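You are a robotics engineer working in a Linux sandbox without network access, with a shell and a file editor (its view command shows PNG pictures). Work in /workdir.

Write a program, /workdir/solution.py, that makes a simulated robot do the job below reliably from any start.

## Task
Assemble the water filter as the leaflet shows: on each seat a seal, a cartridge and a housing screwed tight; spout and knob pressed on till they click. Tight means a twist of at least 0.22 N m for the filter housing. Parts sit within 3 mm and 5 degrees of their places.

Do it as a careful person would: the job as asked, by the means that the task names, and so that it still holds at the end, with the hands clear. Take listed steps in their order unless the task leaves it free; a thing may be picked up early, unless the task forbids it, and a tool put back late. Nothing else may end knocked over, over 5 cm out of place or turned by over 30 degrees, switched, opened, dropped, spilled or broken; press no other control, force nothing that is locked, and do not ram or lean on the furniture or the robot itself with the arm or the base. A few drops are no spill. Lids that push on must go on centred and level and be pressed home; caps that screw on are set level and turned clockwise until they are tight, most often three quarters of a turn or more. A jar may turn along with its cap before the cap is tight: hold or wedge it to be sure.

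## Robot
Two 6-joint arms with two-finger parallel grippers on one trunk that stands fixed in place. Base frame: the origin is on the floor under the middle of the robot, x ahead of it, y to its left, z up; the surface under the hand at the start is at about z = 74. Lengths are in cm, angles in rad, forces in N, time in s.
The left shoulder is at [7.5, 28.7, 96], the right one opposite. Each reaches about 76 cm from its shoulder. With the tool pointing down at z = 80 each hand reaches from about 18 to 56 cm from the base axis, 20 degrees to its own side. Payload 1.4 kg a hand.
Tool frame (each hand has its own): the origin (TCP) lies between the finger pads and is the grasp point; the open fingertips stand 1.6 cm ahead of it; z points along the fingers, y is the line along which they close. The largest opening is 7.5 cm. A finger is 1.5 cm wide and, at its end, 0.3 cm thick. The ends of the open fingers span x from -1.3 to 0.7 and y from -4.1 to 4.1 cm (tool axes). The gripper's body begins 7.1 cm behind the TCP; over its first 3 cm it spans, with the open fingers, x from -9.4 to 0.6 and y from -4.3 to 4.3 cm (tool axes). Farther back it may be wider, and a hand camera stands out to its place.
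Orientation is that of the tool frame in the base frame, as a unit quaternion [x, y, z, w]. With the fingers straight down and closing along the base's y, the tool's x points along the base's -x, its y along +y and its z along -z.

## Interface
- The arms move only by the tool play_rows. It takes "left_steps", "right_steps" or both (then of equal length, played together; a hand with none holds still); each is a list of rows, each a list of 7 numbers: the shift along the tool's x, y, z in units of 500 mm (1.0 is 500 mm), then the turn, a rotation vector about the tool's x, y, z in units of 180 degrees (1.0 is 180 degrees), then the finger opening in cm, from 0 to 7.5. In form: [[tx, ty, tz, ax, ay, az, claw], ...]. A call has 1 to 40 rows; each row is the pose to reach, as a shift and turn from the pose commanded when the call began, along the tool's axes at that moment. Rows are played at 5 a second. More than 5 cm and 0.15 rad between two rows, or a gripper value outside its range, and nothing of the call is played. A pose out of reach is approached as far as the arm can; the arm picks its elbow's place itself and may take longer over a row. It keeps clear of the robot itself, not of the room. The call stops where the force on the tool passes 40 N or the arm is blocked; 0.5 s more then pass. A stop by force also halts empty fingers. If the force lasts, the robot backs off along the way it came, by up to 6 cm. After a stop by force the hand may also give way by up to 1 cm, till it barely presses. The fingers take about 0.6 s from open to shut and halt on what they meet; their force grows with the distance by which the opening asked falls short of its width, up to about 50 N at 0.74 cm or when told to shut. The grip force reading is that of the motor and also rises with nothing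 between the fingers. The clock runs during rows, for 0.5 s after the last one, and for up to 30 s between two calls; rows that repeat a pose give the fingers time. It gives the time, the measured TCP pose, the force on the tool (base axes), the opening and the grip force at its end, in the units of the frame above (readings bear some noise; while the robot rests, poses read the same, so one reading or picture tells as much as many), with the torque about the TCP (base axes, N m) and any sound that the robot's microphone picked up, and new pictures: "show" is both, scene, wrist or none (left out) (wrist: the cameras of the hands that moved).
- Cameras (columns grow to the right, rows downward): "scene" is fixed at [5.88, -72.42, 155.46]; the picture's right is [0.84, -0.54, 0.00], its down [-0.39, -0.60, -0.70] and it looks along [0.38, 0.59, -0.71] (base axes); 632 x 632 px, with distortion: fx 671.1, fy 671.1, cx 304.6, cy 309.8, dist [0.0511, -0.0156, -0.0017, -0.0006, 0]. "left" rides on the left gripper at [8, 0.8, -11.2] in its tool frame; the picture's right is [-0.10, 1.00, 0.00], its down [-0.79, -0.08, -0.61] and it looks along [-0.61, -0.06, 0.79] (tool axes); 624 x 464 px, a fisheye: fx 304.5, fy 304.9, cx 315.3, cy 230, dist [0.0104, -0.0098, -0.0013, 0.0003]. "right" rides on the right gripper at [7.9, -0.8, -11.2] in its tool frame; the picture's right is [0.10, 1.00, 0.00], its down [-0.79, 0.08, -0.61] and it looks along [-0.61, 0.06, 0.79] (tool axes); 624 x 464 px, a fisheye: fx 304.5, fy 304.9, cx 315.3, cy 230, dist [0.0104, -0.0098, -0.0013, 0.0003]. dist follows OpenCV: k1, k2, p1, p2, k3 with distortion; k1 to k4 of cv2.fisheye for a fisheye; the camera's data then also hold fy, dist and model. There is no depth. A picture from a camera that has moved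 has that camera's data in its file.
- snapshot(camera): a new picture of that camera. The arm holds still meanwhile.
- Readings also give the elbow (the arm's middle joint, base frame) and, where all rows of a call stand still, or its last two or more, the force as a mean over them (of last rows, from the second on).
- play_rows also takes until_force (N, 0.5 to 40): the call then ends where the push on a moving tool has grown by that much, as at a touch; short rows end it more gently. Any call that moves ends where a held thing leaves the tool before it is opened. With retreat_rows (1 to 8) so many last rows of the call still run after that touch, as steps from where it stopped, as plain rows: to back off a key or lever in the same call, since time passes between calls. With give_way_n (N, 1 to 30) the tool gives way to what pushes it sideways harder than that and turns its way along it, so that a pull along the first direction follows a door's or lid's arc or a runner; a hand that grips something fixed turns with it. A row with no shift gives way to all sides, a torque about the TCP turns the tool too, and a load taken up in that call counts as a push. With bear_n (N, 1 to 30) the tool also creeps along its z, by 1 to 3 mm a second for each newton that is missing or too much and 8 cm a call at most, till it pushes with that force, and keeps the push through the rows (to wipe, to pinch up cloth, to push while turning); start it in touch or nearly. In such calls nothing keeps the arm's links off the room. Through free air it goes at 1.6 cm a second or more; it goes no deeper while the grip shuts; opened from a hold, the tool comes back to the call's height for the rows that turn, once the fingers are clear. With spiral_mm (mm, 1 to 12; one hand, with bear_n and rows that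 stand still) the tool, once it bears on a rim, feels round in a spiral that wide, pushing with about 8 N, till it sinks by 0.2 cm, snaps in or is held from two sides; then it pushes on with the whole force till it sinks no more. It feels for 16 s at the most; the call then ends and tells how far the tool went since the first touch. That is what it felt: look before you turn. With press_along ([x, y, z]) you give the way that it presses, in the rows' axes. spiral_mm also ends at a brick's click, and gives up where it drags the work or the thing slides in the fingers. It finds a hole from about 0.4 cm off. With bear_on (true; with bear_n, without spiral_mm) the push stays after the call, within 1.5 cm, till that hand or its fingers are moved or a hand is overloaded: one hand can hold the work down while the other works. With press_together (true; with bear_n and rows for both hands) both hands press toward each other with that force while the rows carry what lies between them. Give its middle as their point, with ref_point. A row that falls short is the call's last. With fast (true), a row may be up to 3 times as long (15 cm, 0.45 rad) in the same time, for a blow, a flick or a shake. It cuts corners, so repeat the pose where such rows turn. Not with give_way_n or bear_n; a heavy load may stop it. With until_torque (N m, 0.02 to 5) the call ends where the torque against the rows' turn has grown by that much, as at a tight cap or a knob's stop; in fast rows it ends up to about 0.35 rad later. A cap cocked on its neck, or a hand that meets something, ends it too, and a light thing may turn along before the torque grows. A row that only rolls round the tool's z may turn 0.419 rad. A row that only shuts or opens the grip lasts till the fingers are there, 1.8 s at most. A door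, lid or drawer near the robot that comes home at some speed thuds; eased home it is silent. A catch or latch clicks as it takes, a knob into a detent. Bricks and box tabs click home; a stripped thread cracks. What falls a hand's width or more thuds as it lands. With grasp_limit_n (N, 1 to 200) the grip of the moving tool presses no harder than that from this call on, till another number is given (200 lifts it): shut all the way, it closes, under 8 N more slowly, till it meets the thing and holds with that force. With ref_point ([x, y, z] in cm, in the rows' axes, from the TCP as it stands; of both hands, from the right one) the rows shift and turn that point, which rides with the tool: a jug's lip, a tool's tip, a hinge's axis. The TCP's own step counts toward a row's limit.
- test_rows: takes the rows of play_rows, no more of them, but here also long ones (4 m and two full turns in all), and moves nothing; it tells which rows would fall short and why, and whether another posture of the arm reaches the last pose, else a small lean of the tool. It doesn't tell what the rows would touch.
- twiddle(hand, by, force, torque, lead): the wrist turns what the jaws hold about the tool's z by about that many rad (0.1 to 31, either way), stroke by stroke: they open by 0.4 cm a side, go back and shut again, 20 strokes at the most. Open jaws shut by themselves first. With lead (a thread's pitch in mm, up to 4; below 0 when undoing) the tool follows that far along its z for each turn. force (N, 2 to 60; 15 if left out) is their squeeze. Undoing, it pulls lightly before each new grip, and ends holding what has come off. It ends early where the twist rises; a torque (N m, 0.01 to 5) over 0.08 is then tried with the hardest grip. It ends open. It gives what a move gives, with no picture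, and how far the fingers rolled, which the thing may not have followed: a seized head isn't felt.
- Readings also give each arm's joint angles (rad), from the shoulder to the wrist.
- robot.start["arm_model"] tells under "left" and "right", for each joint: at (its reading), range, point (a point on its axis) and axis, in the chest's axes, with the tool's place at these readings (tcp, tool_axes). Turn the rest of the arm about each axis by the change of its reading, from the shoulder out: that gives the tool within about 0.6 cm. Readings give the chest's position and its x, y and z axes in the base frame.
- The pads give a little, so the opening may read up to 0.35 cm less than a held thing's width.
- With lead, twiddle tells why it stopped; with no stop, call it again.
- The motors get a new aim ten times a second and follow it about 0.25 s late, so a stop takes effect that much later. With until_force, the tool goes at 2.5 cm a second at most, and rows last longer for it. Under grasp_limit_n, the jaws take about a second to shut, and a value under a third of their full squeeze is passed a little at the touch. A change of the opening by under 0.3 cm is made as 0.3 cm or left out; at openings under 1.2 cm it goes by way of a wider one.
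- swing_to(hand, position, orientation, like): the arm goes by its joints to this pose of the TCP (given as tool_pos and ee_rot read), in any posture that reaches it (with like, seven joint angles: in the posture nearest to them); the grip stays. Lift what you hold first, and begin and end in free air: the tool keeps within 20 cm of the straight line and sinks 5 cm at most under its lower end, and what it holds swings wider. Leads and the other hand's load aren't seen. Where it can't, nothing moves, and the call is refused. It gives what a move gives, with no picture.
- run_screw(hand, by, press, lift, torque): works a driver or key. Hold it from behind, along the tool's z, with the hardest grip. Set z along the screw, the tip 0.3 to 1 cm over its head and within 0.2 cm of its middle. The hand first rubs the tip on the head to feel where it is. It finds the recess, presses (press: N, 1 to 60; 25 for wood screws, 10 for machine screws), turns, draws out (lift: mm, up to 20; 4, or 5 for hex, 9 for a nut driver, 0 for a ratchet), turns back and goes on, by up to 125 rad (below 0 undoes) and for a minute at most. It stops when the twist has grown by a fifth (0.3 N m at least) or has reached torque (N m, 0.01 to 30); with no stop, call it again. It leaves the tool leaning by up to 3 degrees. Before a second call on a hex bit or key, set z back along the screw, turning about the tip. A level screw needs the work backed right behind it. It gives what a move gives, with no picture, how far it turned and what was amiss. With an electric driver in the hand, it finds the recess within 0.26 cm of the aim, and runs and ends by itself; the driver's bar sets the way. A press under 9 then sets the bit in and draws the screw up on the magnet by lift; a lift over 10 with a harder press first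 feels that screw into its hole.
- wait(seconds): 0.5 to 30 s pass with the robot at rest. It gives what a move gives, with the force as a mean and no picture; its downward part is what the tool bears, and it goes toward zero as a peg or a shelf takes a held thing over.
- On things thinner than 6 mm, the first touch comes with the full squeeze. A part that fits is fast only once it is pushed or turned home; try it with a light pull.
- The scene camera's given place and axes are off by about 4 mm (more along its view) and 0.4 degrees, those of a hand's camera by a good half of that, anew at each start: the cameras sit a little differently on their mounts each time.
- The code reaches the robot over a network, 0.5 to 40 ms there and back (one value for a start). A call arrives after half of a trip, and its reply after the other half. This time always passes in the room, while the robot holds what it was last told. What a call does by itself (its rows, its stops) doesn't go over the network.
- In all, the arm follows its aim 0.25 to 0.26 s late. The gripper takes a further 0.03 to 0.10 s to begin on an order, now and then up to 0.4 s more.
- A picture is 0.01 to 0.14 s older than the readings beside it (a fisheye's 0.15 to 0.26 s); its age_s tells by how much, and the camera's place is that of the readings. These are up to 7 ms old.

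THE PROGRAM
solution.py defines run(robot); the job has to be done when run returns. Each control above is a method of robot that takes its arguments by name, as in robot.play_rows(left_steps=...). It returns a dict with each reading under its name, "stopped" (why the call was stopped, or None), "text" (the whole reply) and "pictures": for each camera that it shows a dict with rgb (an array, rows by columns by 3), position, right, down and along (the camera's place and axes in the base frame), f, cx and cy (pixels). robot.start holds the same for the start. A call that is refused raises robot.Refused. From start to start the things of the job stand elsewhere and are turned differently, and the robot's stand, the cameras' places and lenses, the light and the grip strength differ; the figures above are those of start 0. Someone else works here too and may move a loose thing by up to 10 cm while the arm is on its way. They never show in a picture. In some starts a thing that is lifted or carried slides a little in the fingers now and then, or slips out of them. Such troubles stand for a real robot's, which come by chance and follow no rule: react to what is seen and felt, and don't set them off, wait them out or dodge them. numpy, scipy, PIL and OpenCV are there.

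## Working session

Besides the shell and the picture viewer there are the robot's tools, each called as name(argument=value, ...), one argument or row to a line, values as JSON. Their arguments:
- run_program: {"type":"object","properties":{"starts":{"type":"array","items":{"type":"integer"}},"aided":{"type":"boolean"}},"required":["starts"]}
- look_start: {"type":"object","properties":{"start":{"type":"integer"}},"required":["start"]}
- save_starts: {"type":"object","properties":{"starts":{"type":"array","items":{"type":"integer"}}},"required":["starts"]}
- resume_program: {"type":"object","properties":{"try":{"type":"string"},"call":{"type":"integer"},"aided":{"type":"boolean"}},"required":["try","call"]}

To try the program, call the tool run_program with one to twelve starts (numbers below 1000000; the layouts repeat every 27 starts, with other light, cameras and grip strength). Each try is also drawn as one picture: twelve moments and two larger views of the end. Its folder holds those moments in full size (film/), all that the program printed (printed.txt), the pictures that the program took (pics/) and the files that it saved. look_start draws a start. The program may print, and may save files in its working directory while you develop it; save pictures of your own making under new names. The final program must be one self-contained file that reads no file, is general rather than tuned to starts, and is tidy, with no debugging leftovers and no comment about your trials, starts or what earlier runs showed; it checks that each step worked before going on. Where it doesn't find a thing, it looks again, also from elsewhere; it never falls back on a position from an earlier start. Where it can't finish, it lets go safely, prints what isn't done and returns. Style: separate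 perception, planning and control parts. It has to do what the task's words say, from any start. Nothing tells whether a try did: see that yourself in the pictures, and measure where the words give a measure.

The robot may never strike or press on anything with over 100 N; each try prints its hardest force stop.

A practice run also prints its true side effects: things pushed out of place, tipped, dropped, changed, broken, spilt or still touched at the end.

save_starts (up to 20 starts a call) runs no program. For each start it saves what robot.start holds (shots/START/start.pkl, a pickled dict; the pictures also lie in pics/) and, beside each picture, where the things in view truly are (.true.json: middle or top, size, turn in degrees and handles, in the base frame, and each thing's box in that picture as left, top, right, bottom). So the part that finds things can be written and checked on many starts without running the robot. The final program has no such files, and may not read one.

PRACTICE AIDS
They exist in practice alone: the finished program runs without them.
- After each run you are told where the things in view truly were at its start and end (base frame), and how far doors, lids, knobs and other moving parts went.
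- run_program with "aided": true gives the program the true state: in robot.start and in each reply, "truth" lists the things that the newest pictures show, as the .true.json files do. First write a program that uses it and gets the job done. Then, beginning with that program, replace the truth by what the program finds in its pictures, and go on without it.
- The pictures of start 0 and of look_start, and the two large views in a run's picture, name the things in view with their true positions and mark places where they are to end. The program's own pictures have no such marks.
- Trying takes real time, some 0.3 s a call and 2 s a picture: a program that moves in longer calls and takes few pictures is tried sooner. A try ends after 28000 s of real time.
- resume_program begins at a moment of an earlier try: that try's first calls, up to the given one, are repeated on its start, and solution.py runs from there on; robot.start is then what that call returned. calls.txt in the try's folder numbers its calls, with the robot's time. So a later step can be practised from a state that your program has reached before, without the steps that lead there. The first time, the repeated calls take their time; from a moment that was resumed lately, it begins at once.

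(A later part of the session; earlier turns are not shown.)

View /workdir/v/a.png

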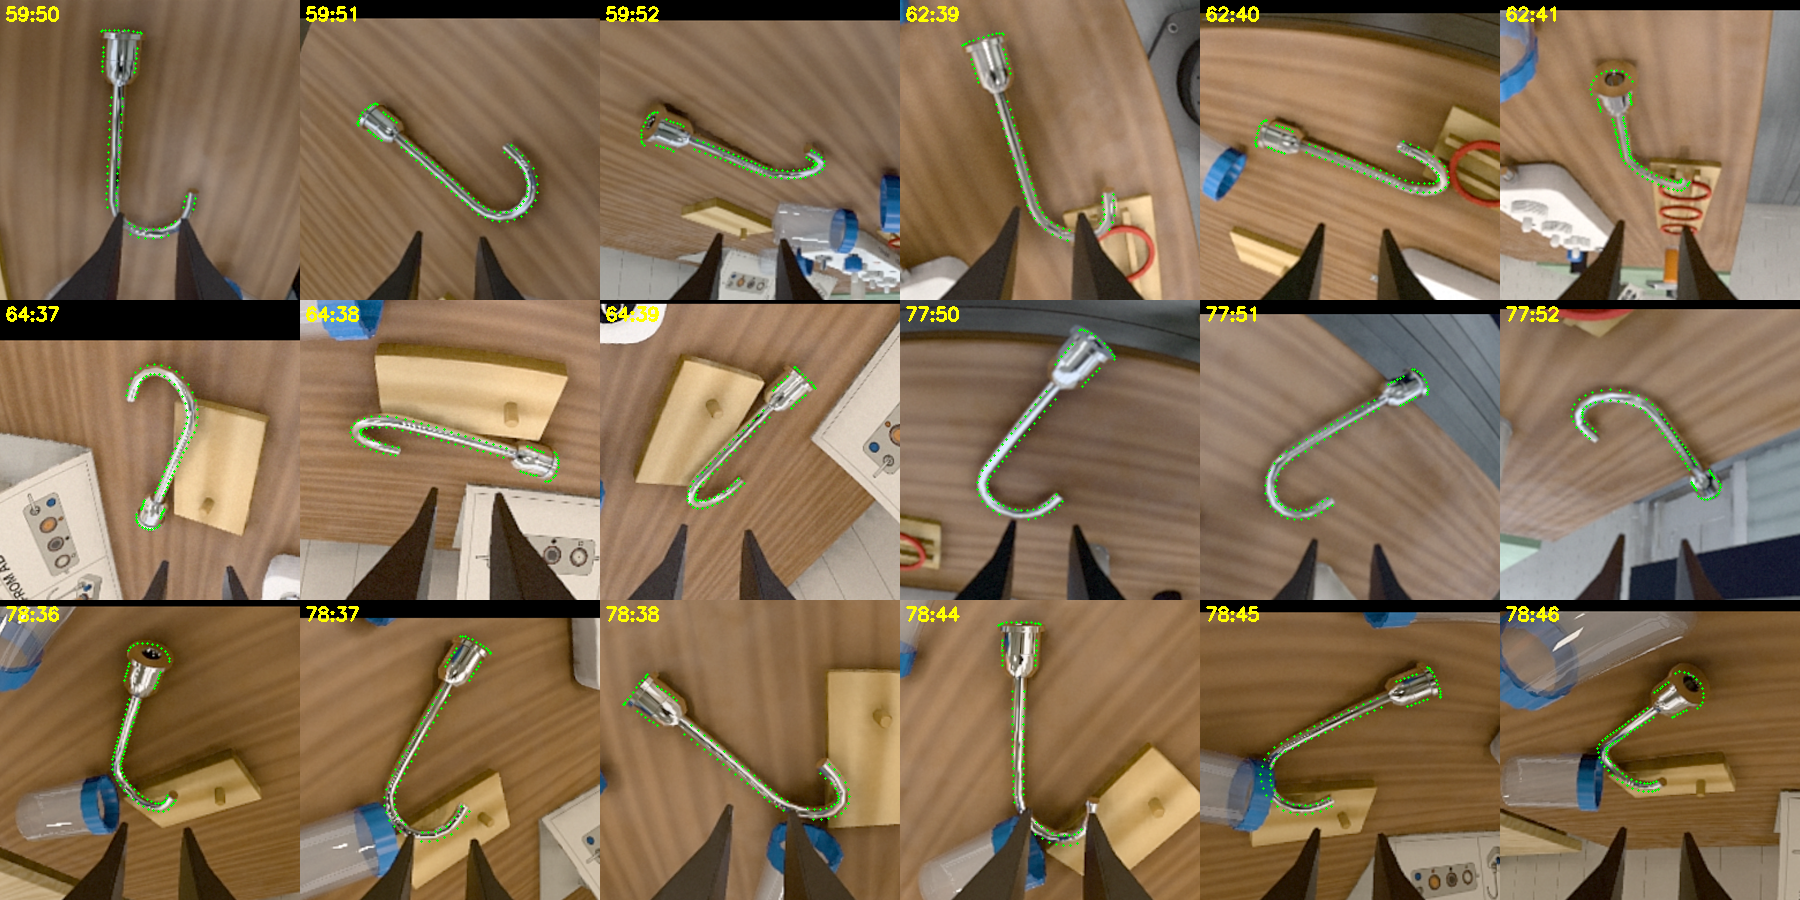

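```bash
cd /workdir; ls; wc -l src/*; cat build.sh; cat /tmp/tri.py
```

```text
allfake.sh
build.sh
dev
ff.sh
kin0.py
mont.py
percepts.pkl
pics
runs
sec.sh
shots
show.sh
solution.py
src
src_027
src_030
start0
truth.py
v
xb.sh
   145 src/a_geometry.py
   137 src/b_arm.py
   200 src/c1_parts.py
   308 src/c2_kinds.py
   208 src/d1_vision.py
   300 src/d2_find.py
   107 src/d3_follow.py
   245 src/e_plan.py
   187 src/f_paths.py
   251 src/h_control.py
   305 src/i_skills.py
   155 src/j_task.py
  2548 total
# sh build.sh [dev [RUN CALL [PARTS]]]: concatenates the sources; "dev" appends the recorder
cat src/*.py > solution.py
if [ "$1" = dev ]; then cat dev/wrap.py >> solution.py; fi
if [ -n "$2" ]; then echo "RESUME = ('$2', $3)" >> solution.py; fi
if [ -n "$4" ]; then echo "PARTS = $4" >> solution.py; fi
python3 -c "compile(open('solution.py').read(),'solution.py','exec')"; wc solution.py
EDGES['steel']=(-0.55,0,1,True,float(os.environ.get('TH',6)),1.3)
def lying_outline(eye):
    o=spout_outline(eye);return Outline(o.points,o.tangents,o.outward,np.full(len(o.points),'steel'))
def sift(views,outline_of,guess,frame,spread):
    random=np.random.default_rng(0);local=inv(frame)@guess
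    placed=lambda x: frame@pose(rot(x[...,:3]*spread[:3]),x[...,3:]*spread[3:])@local
    spread=np.array(spread,float);mean,cov=np.zeros(6),np.eye(6)
    for reach in eval(os.environ.get('RE','(.9,.7,.55,.45,.4,.35,.35)')):
        x=random.multivariate_normal(mean,cov,500);T=placed(mean)
        scores=np.mean([v.rank(outline_of(apply(inv(T),v.eye)),placed(x),reach*v.f/norm(frame[:3,3]-v.eye)) for v in views],0)-0.004*dot(x,x)
        best=x[np.argsort(scores)[-40:]];mean,cov=best.mean(0),1.3*np.cov(best.T)
    return placed(mean),scores.max()
def triangulate(world,views,thing):
    res=[]
    for roll in (0,np.pi):
        G=thing.pose@pose(rz(roll));frame=G@pose(p=8*Z)
        res.append(sift(views,lying_outline,G,frame,(0.07,0.07,0.3,0.8,0.6,1.0)))
    print(np.array([r[1] for r in res]),end=' ')
    return max(res,key=lambda r:r[1])[0]
```

```bash
cd /workdir; cat src/d1_vision* src/d3_follow*
```

```text
# ======================================================================================
# Perception: pictures, edges and the fitting of poses
# ======================================================================================

def box_corners(*spans):
    return np.array(list(itertools.product(*spans)), float)


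def gripper_hulls(hand, opening):
    """Convex pieces, in the tool's frame, that cover the gripper as its camera sees it."""
    tip, kink = box_corners((-0.7, 0.65), (0, 0.35), (1.65,)), box_corners((-2.8, 0.7), (0, 0.9), (-1.1,))
    waist, root = box_corners((-5.4, 0.8), (0, 2.3), (-4.3,)), box_corners((-9, 1.2), (0, 2.45), (-5.6, -7.2))
    finger = [np.vstack([tip, kink]), np.vstack([kink, waist]), np.vstack([waist, root])]
    hulls = [(piece + opening / 2 * Y) * [1, side, 1] for piece in finger for side in (1, -1)]
    rack = box_corners((0, 0.9), (hand * (opening / 2 - 3.6), hand * (opening / 2 + 2)), (-6.2, -7.3))
    return hulls + [rack, box_corners((-9, 0.6), (-4.6, 4.6), (-7, -10)), box_corners((-8, -1), (-3.2, 3.2), (-9, -16))]


class View:
    """A picture, the pose of the camera that took it and the part of it that the robot leaves free."""

    def __init__(self, picture, camera, gain=1.0, gripper=(), arms=()):
        self.rgb, self.camera, self.gain = picture["rgb"], camera, np.float32(gain)
        self.f, self.lens = picture["f"], np.array(picture["dist"], float)
        self.matrix = np.array([[picture["f"], 0, picture["cx"]], [0, picture["fy"], picture["cy"]], [0, 0, 1]])
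        self.side = self.joints = self.tool = None      # of the arm that carries the camera
        self.fisheye = picture["model"] == "fisheye"
        self.free = np.zeros(self.rgb.shape[:2], np.uint8)
        cv2.circle(self.free, (int(picture["cx"]), int(picture["cy"])), int(1.04 * self.f), 255, -1)
        self.cover([between_corners(hull) for hull in gripper] + [solid.surface(0) for solid in arms])
        self.free = cv2.erode(self.free, np.ones((5, 5), np.uint8), borderValue=0)

    @property
    def eye(self):
        return self.camera[:3, 3]

    def pixels(self, points):
        """Where points that are given in the camera's frame show."""
        x, y, z, k = points[..., 0], points[..., 1], points[..., 2], self.lens
        if self.fisheye:
            r = np.hypot(x, y) + 1e-9
            t = np.minimum(np.arctan2(r, z), 1.5)
            s = t * t
            scale = t * (1 + s * (k[0] + s * (k[1] + s * (k[2] + s * k[3])))) / r
            x, y = x * scale, y * scale
        else:
            x, y = x / z, y / z
            s = x * x + y * y
            scale = 1 + s * (k[0] + s * (k[1] + s * k[4]))
            x, y = (x * scale + 2 * k[2] * x * y + k[3] * (s + 2 * x * x),
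                    y * scale + k[2] * (s + 2 * y * y) + 2 * k[3] * x * y)
        return np.stack([x, y], -1) * np.diag(self.matrix)[:2] + self.matrix[:2, 2]

    def project(self, points):
        return self.pixels((points - self.eye) @ self.camera[:3, :3])

    def silhouette(self, hulls):
        """The pixels that convex pieces cover."""
        mask = np.zeros(self.rgb.shape[:2], np.uint8)
        for hull in hulls:
            points = (hull - self.eye) @ self.camera[:3, :3]
            points = points[points[:, 2] > (0.1 if self.fisheye else 0.6) * norm(points)]
            if len(points) > 2:
                cv2.fillConvexPoly(mask, cv2.convexHull(np.round(self.pixels(points)).astype(np.int32)), 1)
        return mask > 0

    def cover(self, hulls):
        self.free[self.silhouette(hulls)] = 0

    def colours(self):
        """The colour classes that each free pixel belongs to."""
        rgb = cv2.GaussianBlur(self.rgb, (0, 0), 0.8) * self.gain + 4
        warm, yellow, green = np.log(rgb[..., 0] / rgb[..., 1]), np.log(rgb[..., 1] / rgb[..., 2]), rgb[..., 1]
        black = green < 34
        wood = ~black & (abs(warm - 0.33) < 0.19) & (abs(yellow - 0.55) < 0.42) & (warm + yellow > 0.38)
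        blue = ~black & (warm + yellow < -0.55)
        grey = ~blue & (warm + yellow < 0.38)
        red = ~black & (warm > 0.56) & (yellow < warm + 0.25)
        classes = {SEEN: True, WOOD: wood, FOREIGN: ~wood, TIMBER: wood & (green > 135) & (warm < 0.33), RED: red,
                   ORANGE: ~black & ~red & (warm > 0.48) & (yellow > 1.0), BLUE: blue, BLACK: black,
                   PALE: grey & (green > 85), GREY: grey}
        return sum(flag * np.uint16(mask) for flag, mask in classes.items()) * (self.free > 0)

    def sample(self, image, pixels):
        grid = pixels.reshape(-1, pixels.shape[-2], 2).astype(np.float32)
        values = cv2.remap(image, grid, None, cv2.INTER_LINEAR)
        return values.reshape(pixels.shape[:-1] + image.shape[2:])

    def shows(self, points):
        ahead = (points - self.eye) @ self.camera[:3, 2] > 0
        return ahead & (self.sample(self.free, self.project(points)) > 250)

    def rank(self, outline, poses, reach):
        """How well a model's outline parts inside from outside at each of many poses (-1 to 1)."""
        soft = cv2.GaussianBlur(self.rgb, (0, 0), reach / 2.5)
        table = outline.table
        scores = []
        for batch in np.array_split(inv(self.camera) @ poses, 1 + len(poses) * len(table) // 50000):
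            points, turn = apply(batch, outline.points), np.swapaxes(batch[:, :3, :3], 1, 2)
            normal = np.cross(outline.tangents @ turn, points)
            normal = unit(normal) * (np.sign(dot(normal, outline.outward @ turn)) * norm(points))[..., None]
            pixels = self.pixels(np.array([points + s * reach / self.f * normal for s in (-1, 1)]))
            inside, outside = self.sample(soft, pixels).astype(np.float32)
            step = np.clip(dot(inside - outside, table[:, :3] * self.gain) / (6 * table[:, 4]), -1, 1)
            step = np.where(table[:, 3] > 0, step, abs(step))
            scores.append((step * (self.sample(self.free, pixels).min(0) > 250)).mean(1))
        return np.concatenate(scores)

    def find_edges(self, outline, width):
        """Seeks each point's edge up to `width` pixels across the outline.

        Gives which points are in view, which were found, and the normals of the planes through
        the eye in which they were found.
        """
        rays = outline.points - self.eye
        pixel = norm(rays)[:, None] / self.f
        normal = unit(np.cross(outline.tangents, rays))
        normal *= np.sign(dot(normal, outline.outward))[:, None]
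        steps = np.arange(-width - 2, width + 2.01, 0.5)
        lines = outline.points[:, None] + (normal * pixel)[:, None] * steps[:, None]
        pixels = self.project(np.array([lines + k * (outline.tangents * pixel)[:, None] for k in (-1, 0, 1)]))
        table = outline.table
        signal = dot(self.sample(self.rgb, pixels).mean(0), table[:, None, :3] * self.gain)
        slope = -2 * gaussian_filter1d(signal, 1.5, axis=1, order=1, mode="nearest")
        free = self.sample(self.free, pixels[1]) > 250
        slope = np.where(table[:, 3:4] > 0, slope, abs(slope))
        rows = np.arange(len(rays))
        i = 4 + np.argmax((slope * free * np.exp(-0.35 * (steps / width) ** 2))[:, 4:-4], 1)
        for _ in range(2):
            i = np.clip(i + (slope[rows, i + 1] > slope[rows, i]) - (slope[rows, i - 1] > slope[rows, i]),
                        2, len(steps) - 3)
        a, b, c = slope[rows, i - 1], slope[rows, i], slope[rows, i + 1]
        offset = steps[i] + 0.5 * np.clip(0.5 * (a - c) / np.minimum(a - 2 * b + c, -1e-6), -1, 1)
        planes = unit(np.cross(outline.tangents, rays + normal * pixel * offset[:, None]))
        return free[:, len(steps) // 2], free[rows, i] & (b > table[:, 4]) & (b >= a) & (b >= c), planes


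def between_corners(corners):
    """Corners of a convex piece and points between them, since a fisheye bends straight lines."""
    a, b = np.triu_indices(len(corners), 1)
    return np.vstack([corners] + [corners[a] * t + corners[b] * (1 - t) for t in (0.25, 0.5, 0.75)])


@dataclass
class Fit:
    pose: np.ndarray
    support: float           # share of the outline in view that lies on an edge
    in_view: float           # share of the outline that is in view
    information: np.ndarray


def fit_pose(view, outline_of, guess, spread, widths, frame, blockers=(), start=None):
    """Draws a model's outline onto the edges in a view.

    The pose may turn about and shift along the axes of `frame` by some `spread` from the guess. Points
    of the outline that lie behind one of the `blockers` are left out. The search sets out from `start`.
    """
    prior = np.diag(1 / np.asarray(spread, float) ** 2)
    local, eye = inv(frame) @ guess, apply(inv(frame), view.eye)
    T = guess if start is None else start
    step = inv(frame) @ T @ inv(local)
    x = np.r_[rotvec(step[:3, :3]), step[:3, 3]]
    for width in widths:
        model = outline_of(apply(inv(T), view.eye))
        outline = model.moved(T)
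        visible, found, planes = view.find_edges(outline, width)
        visible &= ~hidden(outline.points, view.eye, blockers)
        found &= visible
        points, planes = model.points[found], planes[found] @ frame[:3, :3]
        scales = (view.f / norm(outline.points - view.eye) / outline.table[:, 5])[found]
        for _ in range(4):
            P = apply(pose(rot(x[:3]), x[3:]) @ local, points)
            miss = dot(planes, P - eye) * scales
            J = np.c_[np.cross(P - x[3:], planes), planes] * scales[:, None]
            weighted = J.T / (1 + (miss / max(width / 3, 0.7)) ** 2) ** 2 / max(width / 3, 1) ** 2
            information = weighted @ J + prior
            x = x - np.linalg.solve(information, weighted @ miss + prior @ x)
        T = frame @ pose(rot(x[:3]), x[3:]) @ local
    return Fit(T, (abs(miss) < 1).sum() / max(visible.sum(), 8), visible.mean(), information)


def best_fit(view, outline_of, starts, spread, frame, blockers):
    """The best of the fits that set out from several poses."""
    fit = partial(fit_pose, view, outline_of, spread=spread, frame=frame, blockers=blockers)
    rough = sorted((fit(T, widths=(9, 5)) for T in starts), key=lambda fit: fit.support)
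    return max((fit(each.pose, widths=(4, 3, 2)) for each in rough[-3:]), key=lambda fit: fit.support)


def hidden(points, eye, solids):
    """Which points lie behind a solid."""
    if not len(solids):
        return np.zeros(len(points), bool)
    along = np.linspace(0.12, 1, 22)[:, None] ** 2 * 0.8
    return clearance(points[:, None] + along * (eye - points)[:, None], 0, solids, 0).min(1) < -0.08


def variations(guess, frame, spans, steps):
    """Poses on a grid of turns about, and shifts along, the axes of a frame."""
    axes = [np.linspace(-span, span, 2 * round(span / step) + 1) if span else [0] for span, step in zip(spans, steps)]
    x = np.stack(np.meshgrid(*axes), -1).reshape(-1, 6)
    return frame @ pose(rot(x[:, :3]), x[:, 3:]) @ inv(frame) @ guess


def best_of(view, outline_of, guess, poses, reach):
    scores = view.rank(outline_of(apply(inv(guess), view.eye)), poses, reach)
    return poses[np.argmax(scores)], scores.max()


def follow(world, view, thing, spread=None):
    """The pose of a loose thing as a view shows it, or None if it isn't about where it was."""
    for search in (0, 1.5):
        fit = fit_resting(view, thing.kind, thing.pose, world.blockers(thing), search, spread)
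        if fit.support > thing.kind.sure + 0.15 * (search == 0) and fit.in_view > 0.25:
            return fit.pose
    return None


def triangulate(world, views, thing):
    """The pose of a thing that may lie askew. One view tells little of depth, so several are weighed."""
    T, blockers = thing.pose, world.blockers(thing)
    for search in (1.5, 0):
        frame = pose(p=apply(T, thing.kind.centre))
        weights, pulls = np.diag(1 / np.array([0.2] * 3 + [2.0] * 3) ** 2), np.zeros(6)
        for view in views:
            fit = fit_resting(view, thing.kind, T, blockers, search)
            if fit.support > thing.kind.sure and fit.in_view > 0.4:
                step = inv(frame) @ fit.pose @ inv(T) @ frame
                weight = np.linalg.inv(60 * np.linalg.inv(fit.information) + np.diag([0.006] * 3 + [0.12] * 3) ** 2)
                weights, pulls = weights + weight, pulls + weight @ np.r_[rotvec(step[:3, :3]), step[:3, 3]]
        x = np.linalg.solve(weights, pulls)
        T = frame @ pose(rot(x[:3]), x[3:]) @ inv(frame) @ T
    return T


def sight_base(world, view, known=None):
    """The filter base as a view shows it, or None. A sighting from nearly the same place may be given."""
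    blockers = world.blockers(world.base)
    if known is not None:
        fit = fit_pose(view, base_outline, known, [0.004] * 3 + [0.2] * 3, (7, 4, 3, 2), pose(p=known[:3, 3]),
                       blockers + Thing(BASE, known).solids[1:])
        if fit.support > 0.7:
            return fit.pose
    fit = fit_base(view, world.base.pose, blockers, 0.012, 0.7, 16)
    if fit.support < 0.7:
        fit = find_base(view, world.base.pose[:3, 3], 13)
    if fit is None:
        return None
    distance, angle = gap(levelled(fit.pose), world.base.pose)
    if fit.in_view > 0.3 and (distance > 1.2 or angle > 2.5 * DEG):
        world.place_base(levelled(fit.pose))
    return fit.pose


def review(world, view):
    """Checks all that a view should show and seeks what is lacking; tells whether anything has changed."""
    before = world.base.pose
    if share_in_view(view, world.base, world.blockers(world.base)) > 0.45:
        sight_base(world, view)
    changed = world.base.pose is not before
    for thing in world.all(LOOSE):
        if norm(thing.centre - view.eye) < 42 and share_in_view(view, thing, world.blockers(thing)) > 0.6:
            seen = follow(world, view, thing)
            if seen is None:
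                thing.state, changed = LOST, True
            elif norm(apply(seen, thing.kind.centre) - thing.centre) > 1.2:
                thing.pose, changed = seen, True
    if any(world.lacks(kind) for kind in INVENTORY):
        changed |= complete(world, chart_of(world, [view]))
    return changed


def fit_held(world, view, thing, grip):
    """The pose of a held part in the tool's frame. Between the pads it may have slid and swung."""
    kind, pads = thing.kind, view.tool @ pose(p=1.0 * Z)
    guess = thing.pose = view.tool @ grip
    if kind is SEAL:
        spread, searches = (0.15, 0.12, 0.15, 0.3, 0.25, 0.3), (((0.2, 0.2, 0, 0.7, 0, 0.7), 0.17),)
    elif kind in (KNOB, SPOUT):      # too little of these shows to tell more than a slide along their length
        along = grip[:3, 2] if kind is KNOB else np.cross(Y, grip[:3, 1])
        pads = pads @ pose(ry(np.arctan2(along[0], along[2])))
        spread, searches = (0.001, 0.001, 0.001, 0.003, 0.06, 0.2), ()
    else:
        spread = (0.001, 0.001, 0.001, 0.3, 0.06, 0.3)
        searches = ((0, 0, 0, 0.7, 0, 0.7), 0.12), ((0, 0.2, 0, 0.7, 0, 0.7), 0.3)
    blockers = world.blockers(thing)
    fit = fit_pose(view, kind.outline, guess, spread, (9, 6, 4, 3, 2), pads, blockers)
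    for spans, margin in searches:
        if fit.support < kind.sure + 0.3:
            starts = variations(guess, pads, spans, (0.2, 0.2, 1, 0.7, 1, 0.7))
            slid = best_fit(view, kind.outline, starts, np.maximum(spread, 0.3 * np.array(spans)), pads, blockers)
            fit = slid if slid.support > fit.support + margin else fit
    return inv(view.tool) @ fit.pose if fit.support > kind.sure - 0.1 else grip


def fit_seated(world, view, site, base):
    """The pose, in the filter base's frame, of the part on a site; None if the view shows none there."""
    thing, frame = site.thing, site.pose(base, site.rest)
    guess = base @ inv(world.base.pose) @ thing.pose
    blockers = [solid.moved(base @ inv(world.base.pose)) for solid in world.blockers(thing)]
    outline = site.kind.outline
    if site.kind is SEAL:
        hanging = [pose(ry(tilt * DEG), [offset, 0, lift + 2.85 * np.sin(tilt * DEG)])
                   for tilt in (0, 6, 12, 18, 24) for offset in (0, 0.4, 0.8, 1.2, 1.6) for lift in (0, 0.35, 0.7, 1.1)]
        poses, spread = (frame @ pose(ROUND)[:, None] @ np.array(hanging)).reshape(-1, 4, 4), [0.1] * 3 + [0.3] * 3
        starts = poses[np.argsort(view.rank(outline(apply(inv(guess), view.eye)), poses, 3))[-12:]]
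    else:
        starts = variations(guess, frame, (0, 0, 0.6 * (site.kind is SPOUT), 0, 0, 1.2), (1, 1, 0.06, 1, 1, 0.4))
        spread = (0.004, 0.004, 0.002, 0.05, 0.05, 0.3)
    fit = fit_pose(view, outline, guess, spread, (6, 4, 3, 2), frame, blockers)
    other = best_fit(view, outline, starts, spread, frame, blockers)
    if other.support > fit.support + (0.2 if site.kind is SPOUT else 0.05):
        fit = other
    return inv(base) @ fit.pose if fit.support > 0.42 else None
```

```bash
cd /workdir; cat src/i_skills* src/j_task*
```

```text
# ======================================================================================
# Control: handling the parts
# ======================================================================================

SEATED = 0.55                       # a part that stands no higher than this over its rest is on its site
CIRCLE = np.vstack([0 * X, spokes(18), spokes(18)[:4], 0 * X])
# Aims for finding a peg, outward from the shoulder and sideways. On a peg's top the soft arm skids outward.
PECKS = np.array([(-0.2, 0), (-0.25, 0.38), (-0.25, -0.38), (0.25, 0), (-0.75, 0), (-0.75, 0.4), (-0.75, -0.4),
                  (0.25, 0.4), (0.25, -0.4), (-0.25, 0.75), (-0.25, -0.75)])
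TRIANGULATED = (0.001, 0.001, 0.004, 0.05, 0.05, 0.01)      # the doubt that is left in such a pose
TIGHT = 0.5                         # N m: over twice what is asked, and half of what drags the base along
PRESS_FORCES = (22, 28, 34)


def take_hold(arm, tool, width, squeeze):
    """Goes in from before a part and grips it, or comes out again; gives the shift of the part along the pads."""
    arm.open_width = arm.opening
    try:
        arm.reach(backed(tool, STANDOFF - 1), tool)
        short = (inv(arm.tool) @ tool)[:3, 3]
        arm.shut(width, squeeze)
    except Mishap:
        let_go(arm)
        raise
    return pose(p=short * [1, 0, 1])


def let_go(arm):
    arm.release()
    arm.withdraw(backed(arm.command))


def pick_up(rig, leg, view):
    """Takes a part that a view has just shown, after a last look from close by."""
    arm, thing, world = rig.arms[leg.side], leg.thing, rig.world
    grasp = inv(thing.pose) @ leg.take
    spread = TRIANGULATED if thing.kind is SPOUT else None
    seen = follow(world, view, thing, spread)
    thing.pose = thing.pose if seen is None else seen
    view = rig.travel(arm, backed(thing.pose @ grasp))
    near = follow(world, view, thing, spread)
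    if near is None and (seen is None or share_in_view(view, thing, world.blockers(thing)) > 0.4):
        thing.state = LOST
        raise Mishap(f"the {thing.kind.name} is not where it was")
    if near is not None:
        before, thing.pose = thing.centre, near
        if norm(thing.centre - before) > 1.5:
            raise Mishap(f"the {thing.kind.name} has moved")
    grip = take_hold(arm, thing.pose @ grasp, leg.width, thing.kind.squeeze) @ inv(grasp)
    arm.load, arm.grip, thing.state = thing, grip, HELD
    arm.settle(arm.line(shifted(arm.command, leg.lift * Z), step=1.2), show="wrist")
    rig.look(arm)


def set_down(rig, arm, leg):
    """Leaves the held part on the table."""
    thing, place = arm.load, leg.leave @ arm.grip
    rig.travel(arm, shifted(leg.leave, LIFT * Z))
    tool = place @ inv(arm.grip)
    arm.play(arm.shaken(arm.line(shifted(tool, 1.5 * Z), shifted(tool, -0.35 * Z), step=0.7)))
    thing.pose, thing.state = place, LOOSE
    let_go(arm)


def base_nearby(rig, arm, base):
    """The filter base as the hand sees it from close by; an earlier sighting where too little of it shows."""
    view = rig.look(arm)
    seen = sight_base(rig.world, view, base)
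    if seen is None and share_in_view(view, rig.world.base, rig.world.blockers(rig.world.base)) < 0.4:
        return base
    if seen is None or gap(seen, base)[0] > 1.2:
        raise Mishap("the filter base has moved")
    return seen


def steer(rig, arm, base, goal):
    """Brings the held part by sight to a goal that is given for a pose of the base; gives that pose."""
    for _ in range(3):
        arm.reach(goal(base), show="wrist")
        base = base_nearby(rig, arm, base)
        if norm((arm.tool @ arm.grip - goal(base) @ arm.grip)[:3, 3]) < 0.22:
            break
    return base


def hook_seal(rig, arm, leg, base):
    """Hooks the held seal's far side over its neck and draws it in, so that it can drop."""
    def goal(pull, height, base):
        return hooking(leg.leave, arm.grip, leg.stop.site.pose(base, NECK_TOP), pull, height)

    rig.travel(arm, goal(-0.4, 2.4, base))
    base = steer(rig, arm, base_nearby(rig, arm, base), partial(goal, -0.4, 0.35))
    arm.play(arm.shaken(arm.line(goal(-0.35, -0.05, base), step=0.2)))
    arm.play(arm.shaken(arm.line(goal(0.35, -0.05, base), step=0.2)))


def hover(leg, grip, height, base):
    """The tool's pose that holds a part upright over its site."""
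    return aligned(leg.leave, grip, leg.stop.site.pose(base, height))


def held_offset(arm, site, base):
    """Where the held part is: its way off the site's axis, and its height over the site's rest."""
    offset = (arm.tool @ arm.grip - site.pose(base, site.rest))[:3, 3]
    height = offset @ base[:3, 2]
    return offset - height * base[:3, 2], height


def slip_over_peg(rig, arm, leg, base):
    """Lowers the held part in short steps as far as it follows; if it meets the peg's top, tries a little aside."""
    site = leg.stop.site
    outward = unit((leg.leave[:3, 3] - arm.model.true.origin) * [1, 1, 0])
    for aside in PECKS @ [outward, np.cross(Z, outward)]:
        base = steer(rig, arm, base, lambda base: shifted(hover(leg, arm.grip, site.entry + 0.45, base), aside))
        start, height, before = arm.command, held_offset(arm, site, base)[1], np.inf
        top = height
        while before - height > 0.25:
            arm.play(arm.shaken(arm.line(shifted(start, (max(height - 0.6, -0.4) - top) * base[:3, 2]), step=0.3)))
            before, (off_axis, height) = height, held_offset(arm, site, base)
        if height < SEATED and norm(off_axis) < 1:
            return
        arm.withdraw(shifted(arm.tool, (top - height) * base[:3, 2]))
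    raise BadGrip(f"the {site.kind.name} does not go on")


def set_on_neck(rig, arm, leg, base):
    """Lowers the held housing over its cartridge, and circles it on the neck so that it drops into the thread."""
    site = leg.stop.site
    arm.reach(*[hover(leg, arm.grip, site.entry + height, base) for height in (0.5, -1.5)])
    base = steer(rig, arm, base, lambda base: hover(leg, arm.grip, site.rest + 1.1, base))
    seat = hover(leg, arm.grip, site.rest - 0.3, base)
    arm.play(arm.shaken(arm.line(seat, step=0.4)))
    for radius in (0.55, 0.85):
        pressed = shifted(seat, (held_offset(arm, site, base)[1] - 0.3) * base[:3, 2])
        arm.slide(*shifted(pressed, radius * CIRCLE))
        arm.play(arm.shaken(arm.line(shifted(seat, held_offset(arm, site, base)[0]), step=0.4)))
        if held_offset(arm, site, base)[1] < SEATED:
            return
    raise BadGrip("the housing does not go on")


def put_on(rig, arm, leg, base):
    """Leaves the held part on its site."""
    site, thing = leg.stop.site, arm.load
    try:
        if site.kind is SEAL:
            hook_seal(rig, arm, leg, base)
        else:
            rig.travel(arm, hover(leg, arm.grip, site.entry + 1.5, base))
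            (set_on_neck if site.kind is HOUSING else slip_over_peg)(rig, arm, leg, base_nearby(rig, arm, base))
    except Mishap:
        rise = site.entry + 2 - (inv(base) @ arm.tool @ arm.grip)[2, 3]
        if rise > 0 and arm.holds:
            arm.withdraw(shifted(arm.tool, rise * Z))
        raise
    turn = heading((inv(base) @ thing.pose)[:3, 0])
    thing.pose = site.pose(rig.world.base.pose, site.rest) @ pose(rz(turn))
    thing.state, site.thing = FITTED, thing
    let_go(arm)


def inspect(rig, arm, site, like=None, opening=None):
    """The pose of a site's part in the frame of the filter base, and that of the base as the hand sees it."""
    world, thing = rig.world, site.thing
    for view in rig.views(arm, thing.centre, thing, like, opening, distance=10):
        base = sight_base(world, view)
        if base is not None and (seated := fit_seated(world, view, site, base)) is not None:
            return seated, base
    thing.state, known = LOST, list(world.things)
    rig.search(thing.kind)
    found = [other for other in world.all(LOOSE, kind=thing.kind) if other not in known]
    if any(norm((other.centre - thing.centre)[:2]) > 2 for other in found):
        site.thing = None
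        raise Mishap(f"the {thing.kind.name} has left its site")
    world.things = [other for other in world.things if other is not thing and other not in found] + [thing]
    thing.state = FITTED
    raise Mishap(f"the {thing.kind.name} is not to be seen on its site")


def take_back(rig, site, seated):
    """Counts a site's part as loose again."""
    thing, site.thing = site.thing, None
    thing.pose, thing.state = rig.world.base.pose @ seated, LOOSE
    raise Mishap(f"the {thing.kind.name} sits badly")


def confirm_seated(rig, arm, site, like=None, opening=None):
    """Makes sure that a part is down on its site, and notes how it is turned there."""
    seated, base = inspect(rig, arm, site, like, opening)
    if seated[2, 3] > site.rest + SEATED + 0.15 * (site.kind is HOUSING):
        take_back(rig, site, seated)
    site.thing.pose = site.pose(rig.world.base.pose, seated[2, 3]) @ pose(rz(heading(seated[:3, 0])))
    return base


def settle_seal(rig, arm, site):
    """Sees to it that a seal lies flat round its neck. If not, it is pushed in and drawn down by turns."""
    push = None
    for _ in range(8):
        seated, base = inspect(rig, arm, site)
        offset, tilt = (seated[:3, 3] - site.spot) * [1, 1, 0], seated[:3, 2] * [1, 1, 0]
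        if seated[2, 3] < site.rest + 0.25 and norm(offset) < 0.35 and norm(tilt) < 5 * DEG:
            return
        push = norm(offset) > 0.5 if push is None else not push
        low_side = unit(base[:3, :3] @ (tilt if norm(tilt) > 6 * DEG else offset) * [1, 1, 0])
        side, stations = (low_side, PUSH_IN) if push else (-low_side, DRAW_DOWN)
        price, tools = plan_touch(arm.model, site.pose(base, DECK)[:3, 3], side, stations, rig.world.solids(site.thing))
        if np.isfinite(price):
            rig.travel(arm, tools[0], opening=0)
            arm.reach(tools[1])
            arm.slide(tools[2], step=0.2)
            if not push:
                arm.press(-7 * base[:3, 2], apply(arm.tool, 1.6 * Z))
            arm.slide(*tools[3:-1], step=0.2)
            arm.withdraw(tools[-1])
    take_back(rig, site, seated)


def best_stroke(rig, thing, angle):
    strokes = [plan_stroke(model, thing, angle, rig.world.solids(thing)) for model in rig.models.values()]
    if not any(strokes):
        raise Mishap(f"neither hand can get at the {thing.kind.name}")
    return min(filter(None, strokes), key=lambda stroke: stroke.price)


def begin_stroke(rig, stroke, base, squeeze):
    """Grips a part on its site at the start of a stroke; gives the stroke's poses and the base's."""
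    arm, tools = rig.arms[stroke.side], inv(rig.world.base.pose) @ stroke.tools
    rig.travel(arm, backed(base @ tools[0]))
    base = base_nearby(rig, arm, base)
    take_hold(arm, base @ tools[0], stroke.width, squeeze)
    return base @ tools, base


def turn_once(arm, path):
    """Turns the gripped housing through a stroke or till it is tight; gives the rest of the stroke."""
    stop = arm.play(path[1:] + path[-1:], may_stop=True, until_torque=0.3)
    if stop and "torque" not in stop:
        raise Mishap(f"the {arm.side} arm stopped: {stop}")
    rest = path[1 + np.argmin(norm(path - arm.joints)):] if stop else []
    while rest and arm.twist < TIGHT:
        arm.play(paced(arm.model, [arm.aim, rest.pop(0)]))
    return rest


def screw_tight(rig, arm, site):
    """Turns a housing clockwise, stroke by stroke, till it is down on its seal and tight."""
    thing = site.thing
    stroke = best_stroke(rig, thing, -2 * np.pi)
    arm, squeeze = rig.arms[stroke.side], 30
    base = confirm_seated(rig, arm, site, stroke.tools[0], stroke.opening)
    tools, _ = begin_stroke(rig, stroke, base, squeeze)
    try:
        sunk = site.rest - (inv(rig.world.base.pose) @ thing.pose)[2, 3]
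        if sunk > 0.3:      # it may have dropped past the start of its thread
            arm.slide(shifted(tools[0], (sunk + 0.6) * Z), shifted(tools[0], (sunk - 0.2) * Z), step=0.15)
            arm.release()
            arm.settle(arm.line(tools[0]))
            arm.shut(stroke.width, squeeze)
        path = list(arm.model.solve(tools)[0])
        for _ in range(int(9 * np.pi / stroke.angle) + 2):
            done = len(path) - len(turn_once(arm, path))
            if arm.twist >= TIGHT:
                break
            squeeze = min(squeeze + 4 * (arm.twist > 0.3), 42)
            arm.release()
            arm.settle(path[:done - 1][::-1])
            arm.shut(stroke.width, squeeze)
        else:
            raise Mishap("the housing does not get tight")
    finally:
        let_go(arm)
    thing.pose = site.pose(rig.world.base.pose, HOUSING_HOME)
    if inspect(rig, arm, site)[0][2, 3] > HOUSING_HOME + 0.35:
        raise Mishap("the housing binds before it is home")


def press_home(rig, arm, site):
    """Presses the knob or the spout on till it clicks; the spout is swung to its place before that."""
    thing = site.thing
    for _ in range(8):
        stroke = best_stroke(rig, thing, swivel(rig.world, thing))
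        arm = rig.arms[stroke.side]
        base = confirm_seated(rig, arm, site, stroke.tools[0], stroke.opening)
        angle = swivel(rig.world, thing)
        stroke = plan_stroke(arm.model, thing, angle, rig.world.solids(thing))
        if stroke is None:
            continue
        tools, base = begin_stroke(rig, stroke, base, 200)
        clicks = arm.clicks
        try:
            if angle:
                arm.play(arm.shaken(list(arm.model.solve(tools[1:])[0])))
                thing.pose = stroke.tools[-1] @ inv(stroke.tools[0]) @ thing.pose
            if abs(angle) < 12 * DEG and abs(swivel(rig.world, thing)) < 2 * DEG:
                for force in PRESS_FORCES:
                    arm.press(-force * base[:3, 2], site.pose(base, site.rest + 1)[:3, 3])
                    if arm.clicks > clicks:
                        return
                raise Mishap(f"the {thing.kind.name} does not click")
        finally:
            let_go(arm)
    raise Mishap(f"the {thing.kind.name} does not come round to its place")


# ======================================================================================
# The task
# ======================================================================================

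ATTEMPTS = 7
FINISHES = {SEAL: settle_seal, HOUSING: screw_tight, KNOB: press_home, SPOUT: press_home}


def choose_leg(rig, site):
    """The best way to bring any loose part of the right kind to a site."""
    world = rig.world
    for searched in (False, True):
        legs = [plan_leg(world, rig.models, thing, site) for thing in world.all(LOOSE, kind=site.kind)]
        legs = legs if any(legs) else [plan_rescue(world, rig.models, thing) for thing in world.all(LOOSE, kind=site.kind)]
        if any(legs):
            return min(filter(None, legs), key=lambda leg: leg.price)
        if not searched and world.lacks(site.kind):
            rig.search(site.kind)
    raise Mishap(f"no {site.kind.name} was found within reach")


def choose_rescue(rig):
    """The best way to take up any part that is hemmed in, or None."""
    things = [thing for thing in rig.world.all(LOOSE) if thing.kind.grasps and hemmed_in(rig.world, rig.models, thing)]
    legs = [plan_rescue(rig.world, rig.models, thing) for thing in things]
    return min(filter(None, legs), key=lambda leg: leg.price, default=None)


def fetch(rig, choose):
    """Takes a chosen part in hand, after checking from above that all is still in its place."""
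    leg = choose()
    for _ in range(4):
        if leg is None:
            return
        arm, place = rig.arms[leg.side], leg.thing.centre
        views = rig.views(arm, place, leg.thing, backed(leg.take), leg.opening)
        view = next(views)
        changed = review(rig.world, view)
        if leg.thing.kind is SPOUT and leg.thing.state == LOOSE:
            views = [view, *views]
            leg.thing.pose, view, changed = triangulate(rig.world, views, leg.thing), views[-1], True
        if changed:
            leg = choose()
        if leg and leg.side == arm.side and leg.opening == arm.opening and norm(leg.thing.centre - place) < 4:
            return pick_up(rig, leg, view)
    raise Mishap("things do not stay in their places")


def deliver(rig, arm, site, direct):
    """Takes the held part to its site, or to a place on the table where it can be taken in a better way."""
    world, thing = rig.world, arm.load
    for _ in range(4):
        leg = site and plan_leg(world, rig.models, thing, site, arm.side, arm.grasp, direct)
        leg = leg or plan_rest(world, rig.models, arm.side, thing, arm.grasp)
        grip, goal = arm.grip, leg.leave @ arm.grip
        for view in rig.views(arm, goal[:3, 3], like=leg.leave):
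            changed = review(world, view)
            base = sight_base(world, view) if leg.stop.site else world.base.pose
            if base is not None:
                break
        else:
            raise Mishap("the filter base is not in sight")
        distance, angle = gap(grip, arm.grip)
        if not changed and distance < 0.6 and angle < 8 * DEG:
            leg.leave = goal @ inv(arm.grip)
            return put_on(rig, arm, leg, base) if leg.stop.site else set_down(rig, arm, leg)
    raise Mishap("things do not stay in their places")


def holder(rig):
    """The arm that holds a part, if any. A part that has slipped out is noted as lost."""
    for arm in rig.arms.values():
        if arm.load and arm.holds:
            return arm
        if arm.load:
            arm.load.pose = arm.tool @ arm.grip
            arm.load.pose[2, 3], arm.load.state = TABLE, LOST
            arm.load = None
    return None


def fit(rig, site):
    """Fits one part and tells whether that worked."""
    failures = 0
    for attempt in range(ATTEMPTS):
        try:
            for _ in range(4):
                if site.thing is None:
                    if not holder(rig):
                        fetch(rig, partial(choose_leg, rig, site))
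                        failures = 0
                    deliver(rig, holder(rig), site, direct=failures < 2)
            if site.thing is None:
                raise Mishap(f"the {site.kind.name} finds no way to its site")
            FINISHES.get(site.kind, confirm_seated)(rig, rig.busy, site)
            return True
        except Mishap as mishap:
            print(f"{site.name}, attempt {attempt + 1}: {mishap}")
            failures += 2 if isinstance(mishap, BadGrip) else 1
    return False


def empty_hands(rig):
    for _ in range(3):
        try:
            if arm := holder(rig):
                deliver(rig, arm, None, direct=False)
        except Mishap as mishap:
            print(f"setting a part aside: {mishap}")


def bring_forward(rig):
    """Lays those parts out in the open that could not be taken well when their turn comes."""
    for _ in range(ATTEMPTS):
        try:
            fetch(rig, partial(choose_rescue, rig))
            if not holder(rig):
                return
        except Mishap as mishap:
            print(f"bringing a part forward: {mishap}")
        empty_hands(rig)


def farthest_first(world, sites):
    """Sites in such an order that no part is carried over those that have been fitted."""
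    places = [thing.centre for thing in world.all(LOOSE) if any(thing.kind is site.kind for site in sites)]
    source = np.mean(places, 0) if places else world.base.centre
    return sorted(sites, key=lambda site: -norm(site.pose(world.base.pose, 0)[:3, 3] - source))


def assemble(rig, sites, done):
    """Follows the leaflet. The middle housing goes first, while there is room to turn it."""
    seals, cartridges, housings = sites[:3], sites[3:6], sites[6:9]
    bring_forward(rig)
    for step in (seals, cartridges, housings[1:2], housings[::2], sites[9:10], sites[10:]):
        for site in farthest_first(rig.world, step):
            inside = [other for other in seals + cartridges if site in housings and (other.spot == site.spot).all()]
            if done.issuperset(inside) and fit(rig, site):
                done.add(site)
            empty_hands(rig)


def run(robot):
    rig, sites, done = Rig(robot), [Site(*row) for row in SITES], set()
    try:
        rig.survey()
        assemble(rig, sites, done)
        for arm in rig.arms.values():
            rig.park(arm)
    except Mishap as mishap:
        print(f"stopped: {mishap}")
    missing = [site.name for site in sites if site not in done]
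    print("Not done: " + ", ".join(missing) if missing else "The water filter is assembled.")
```

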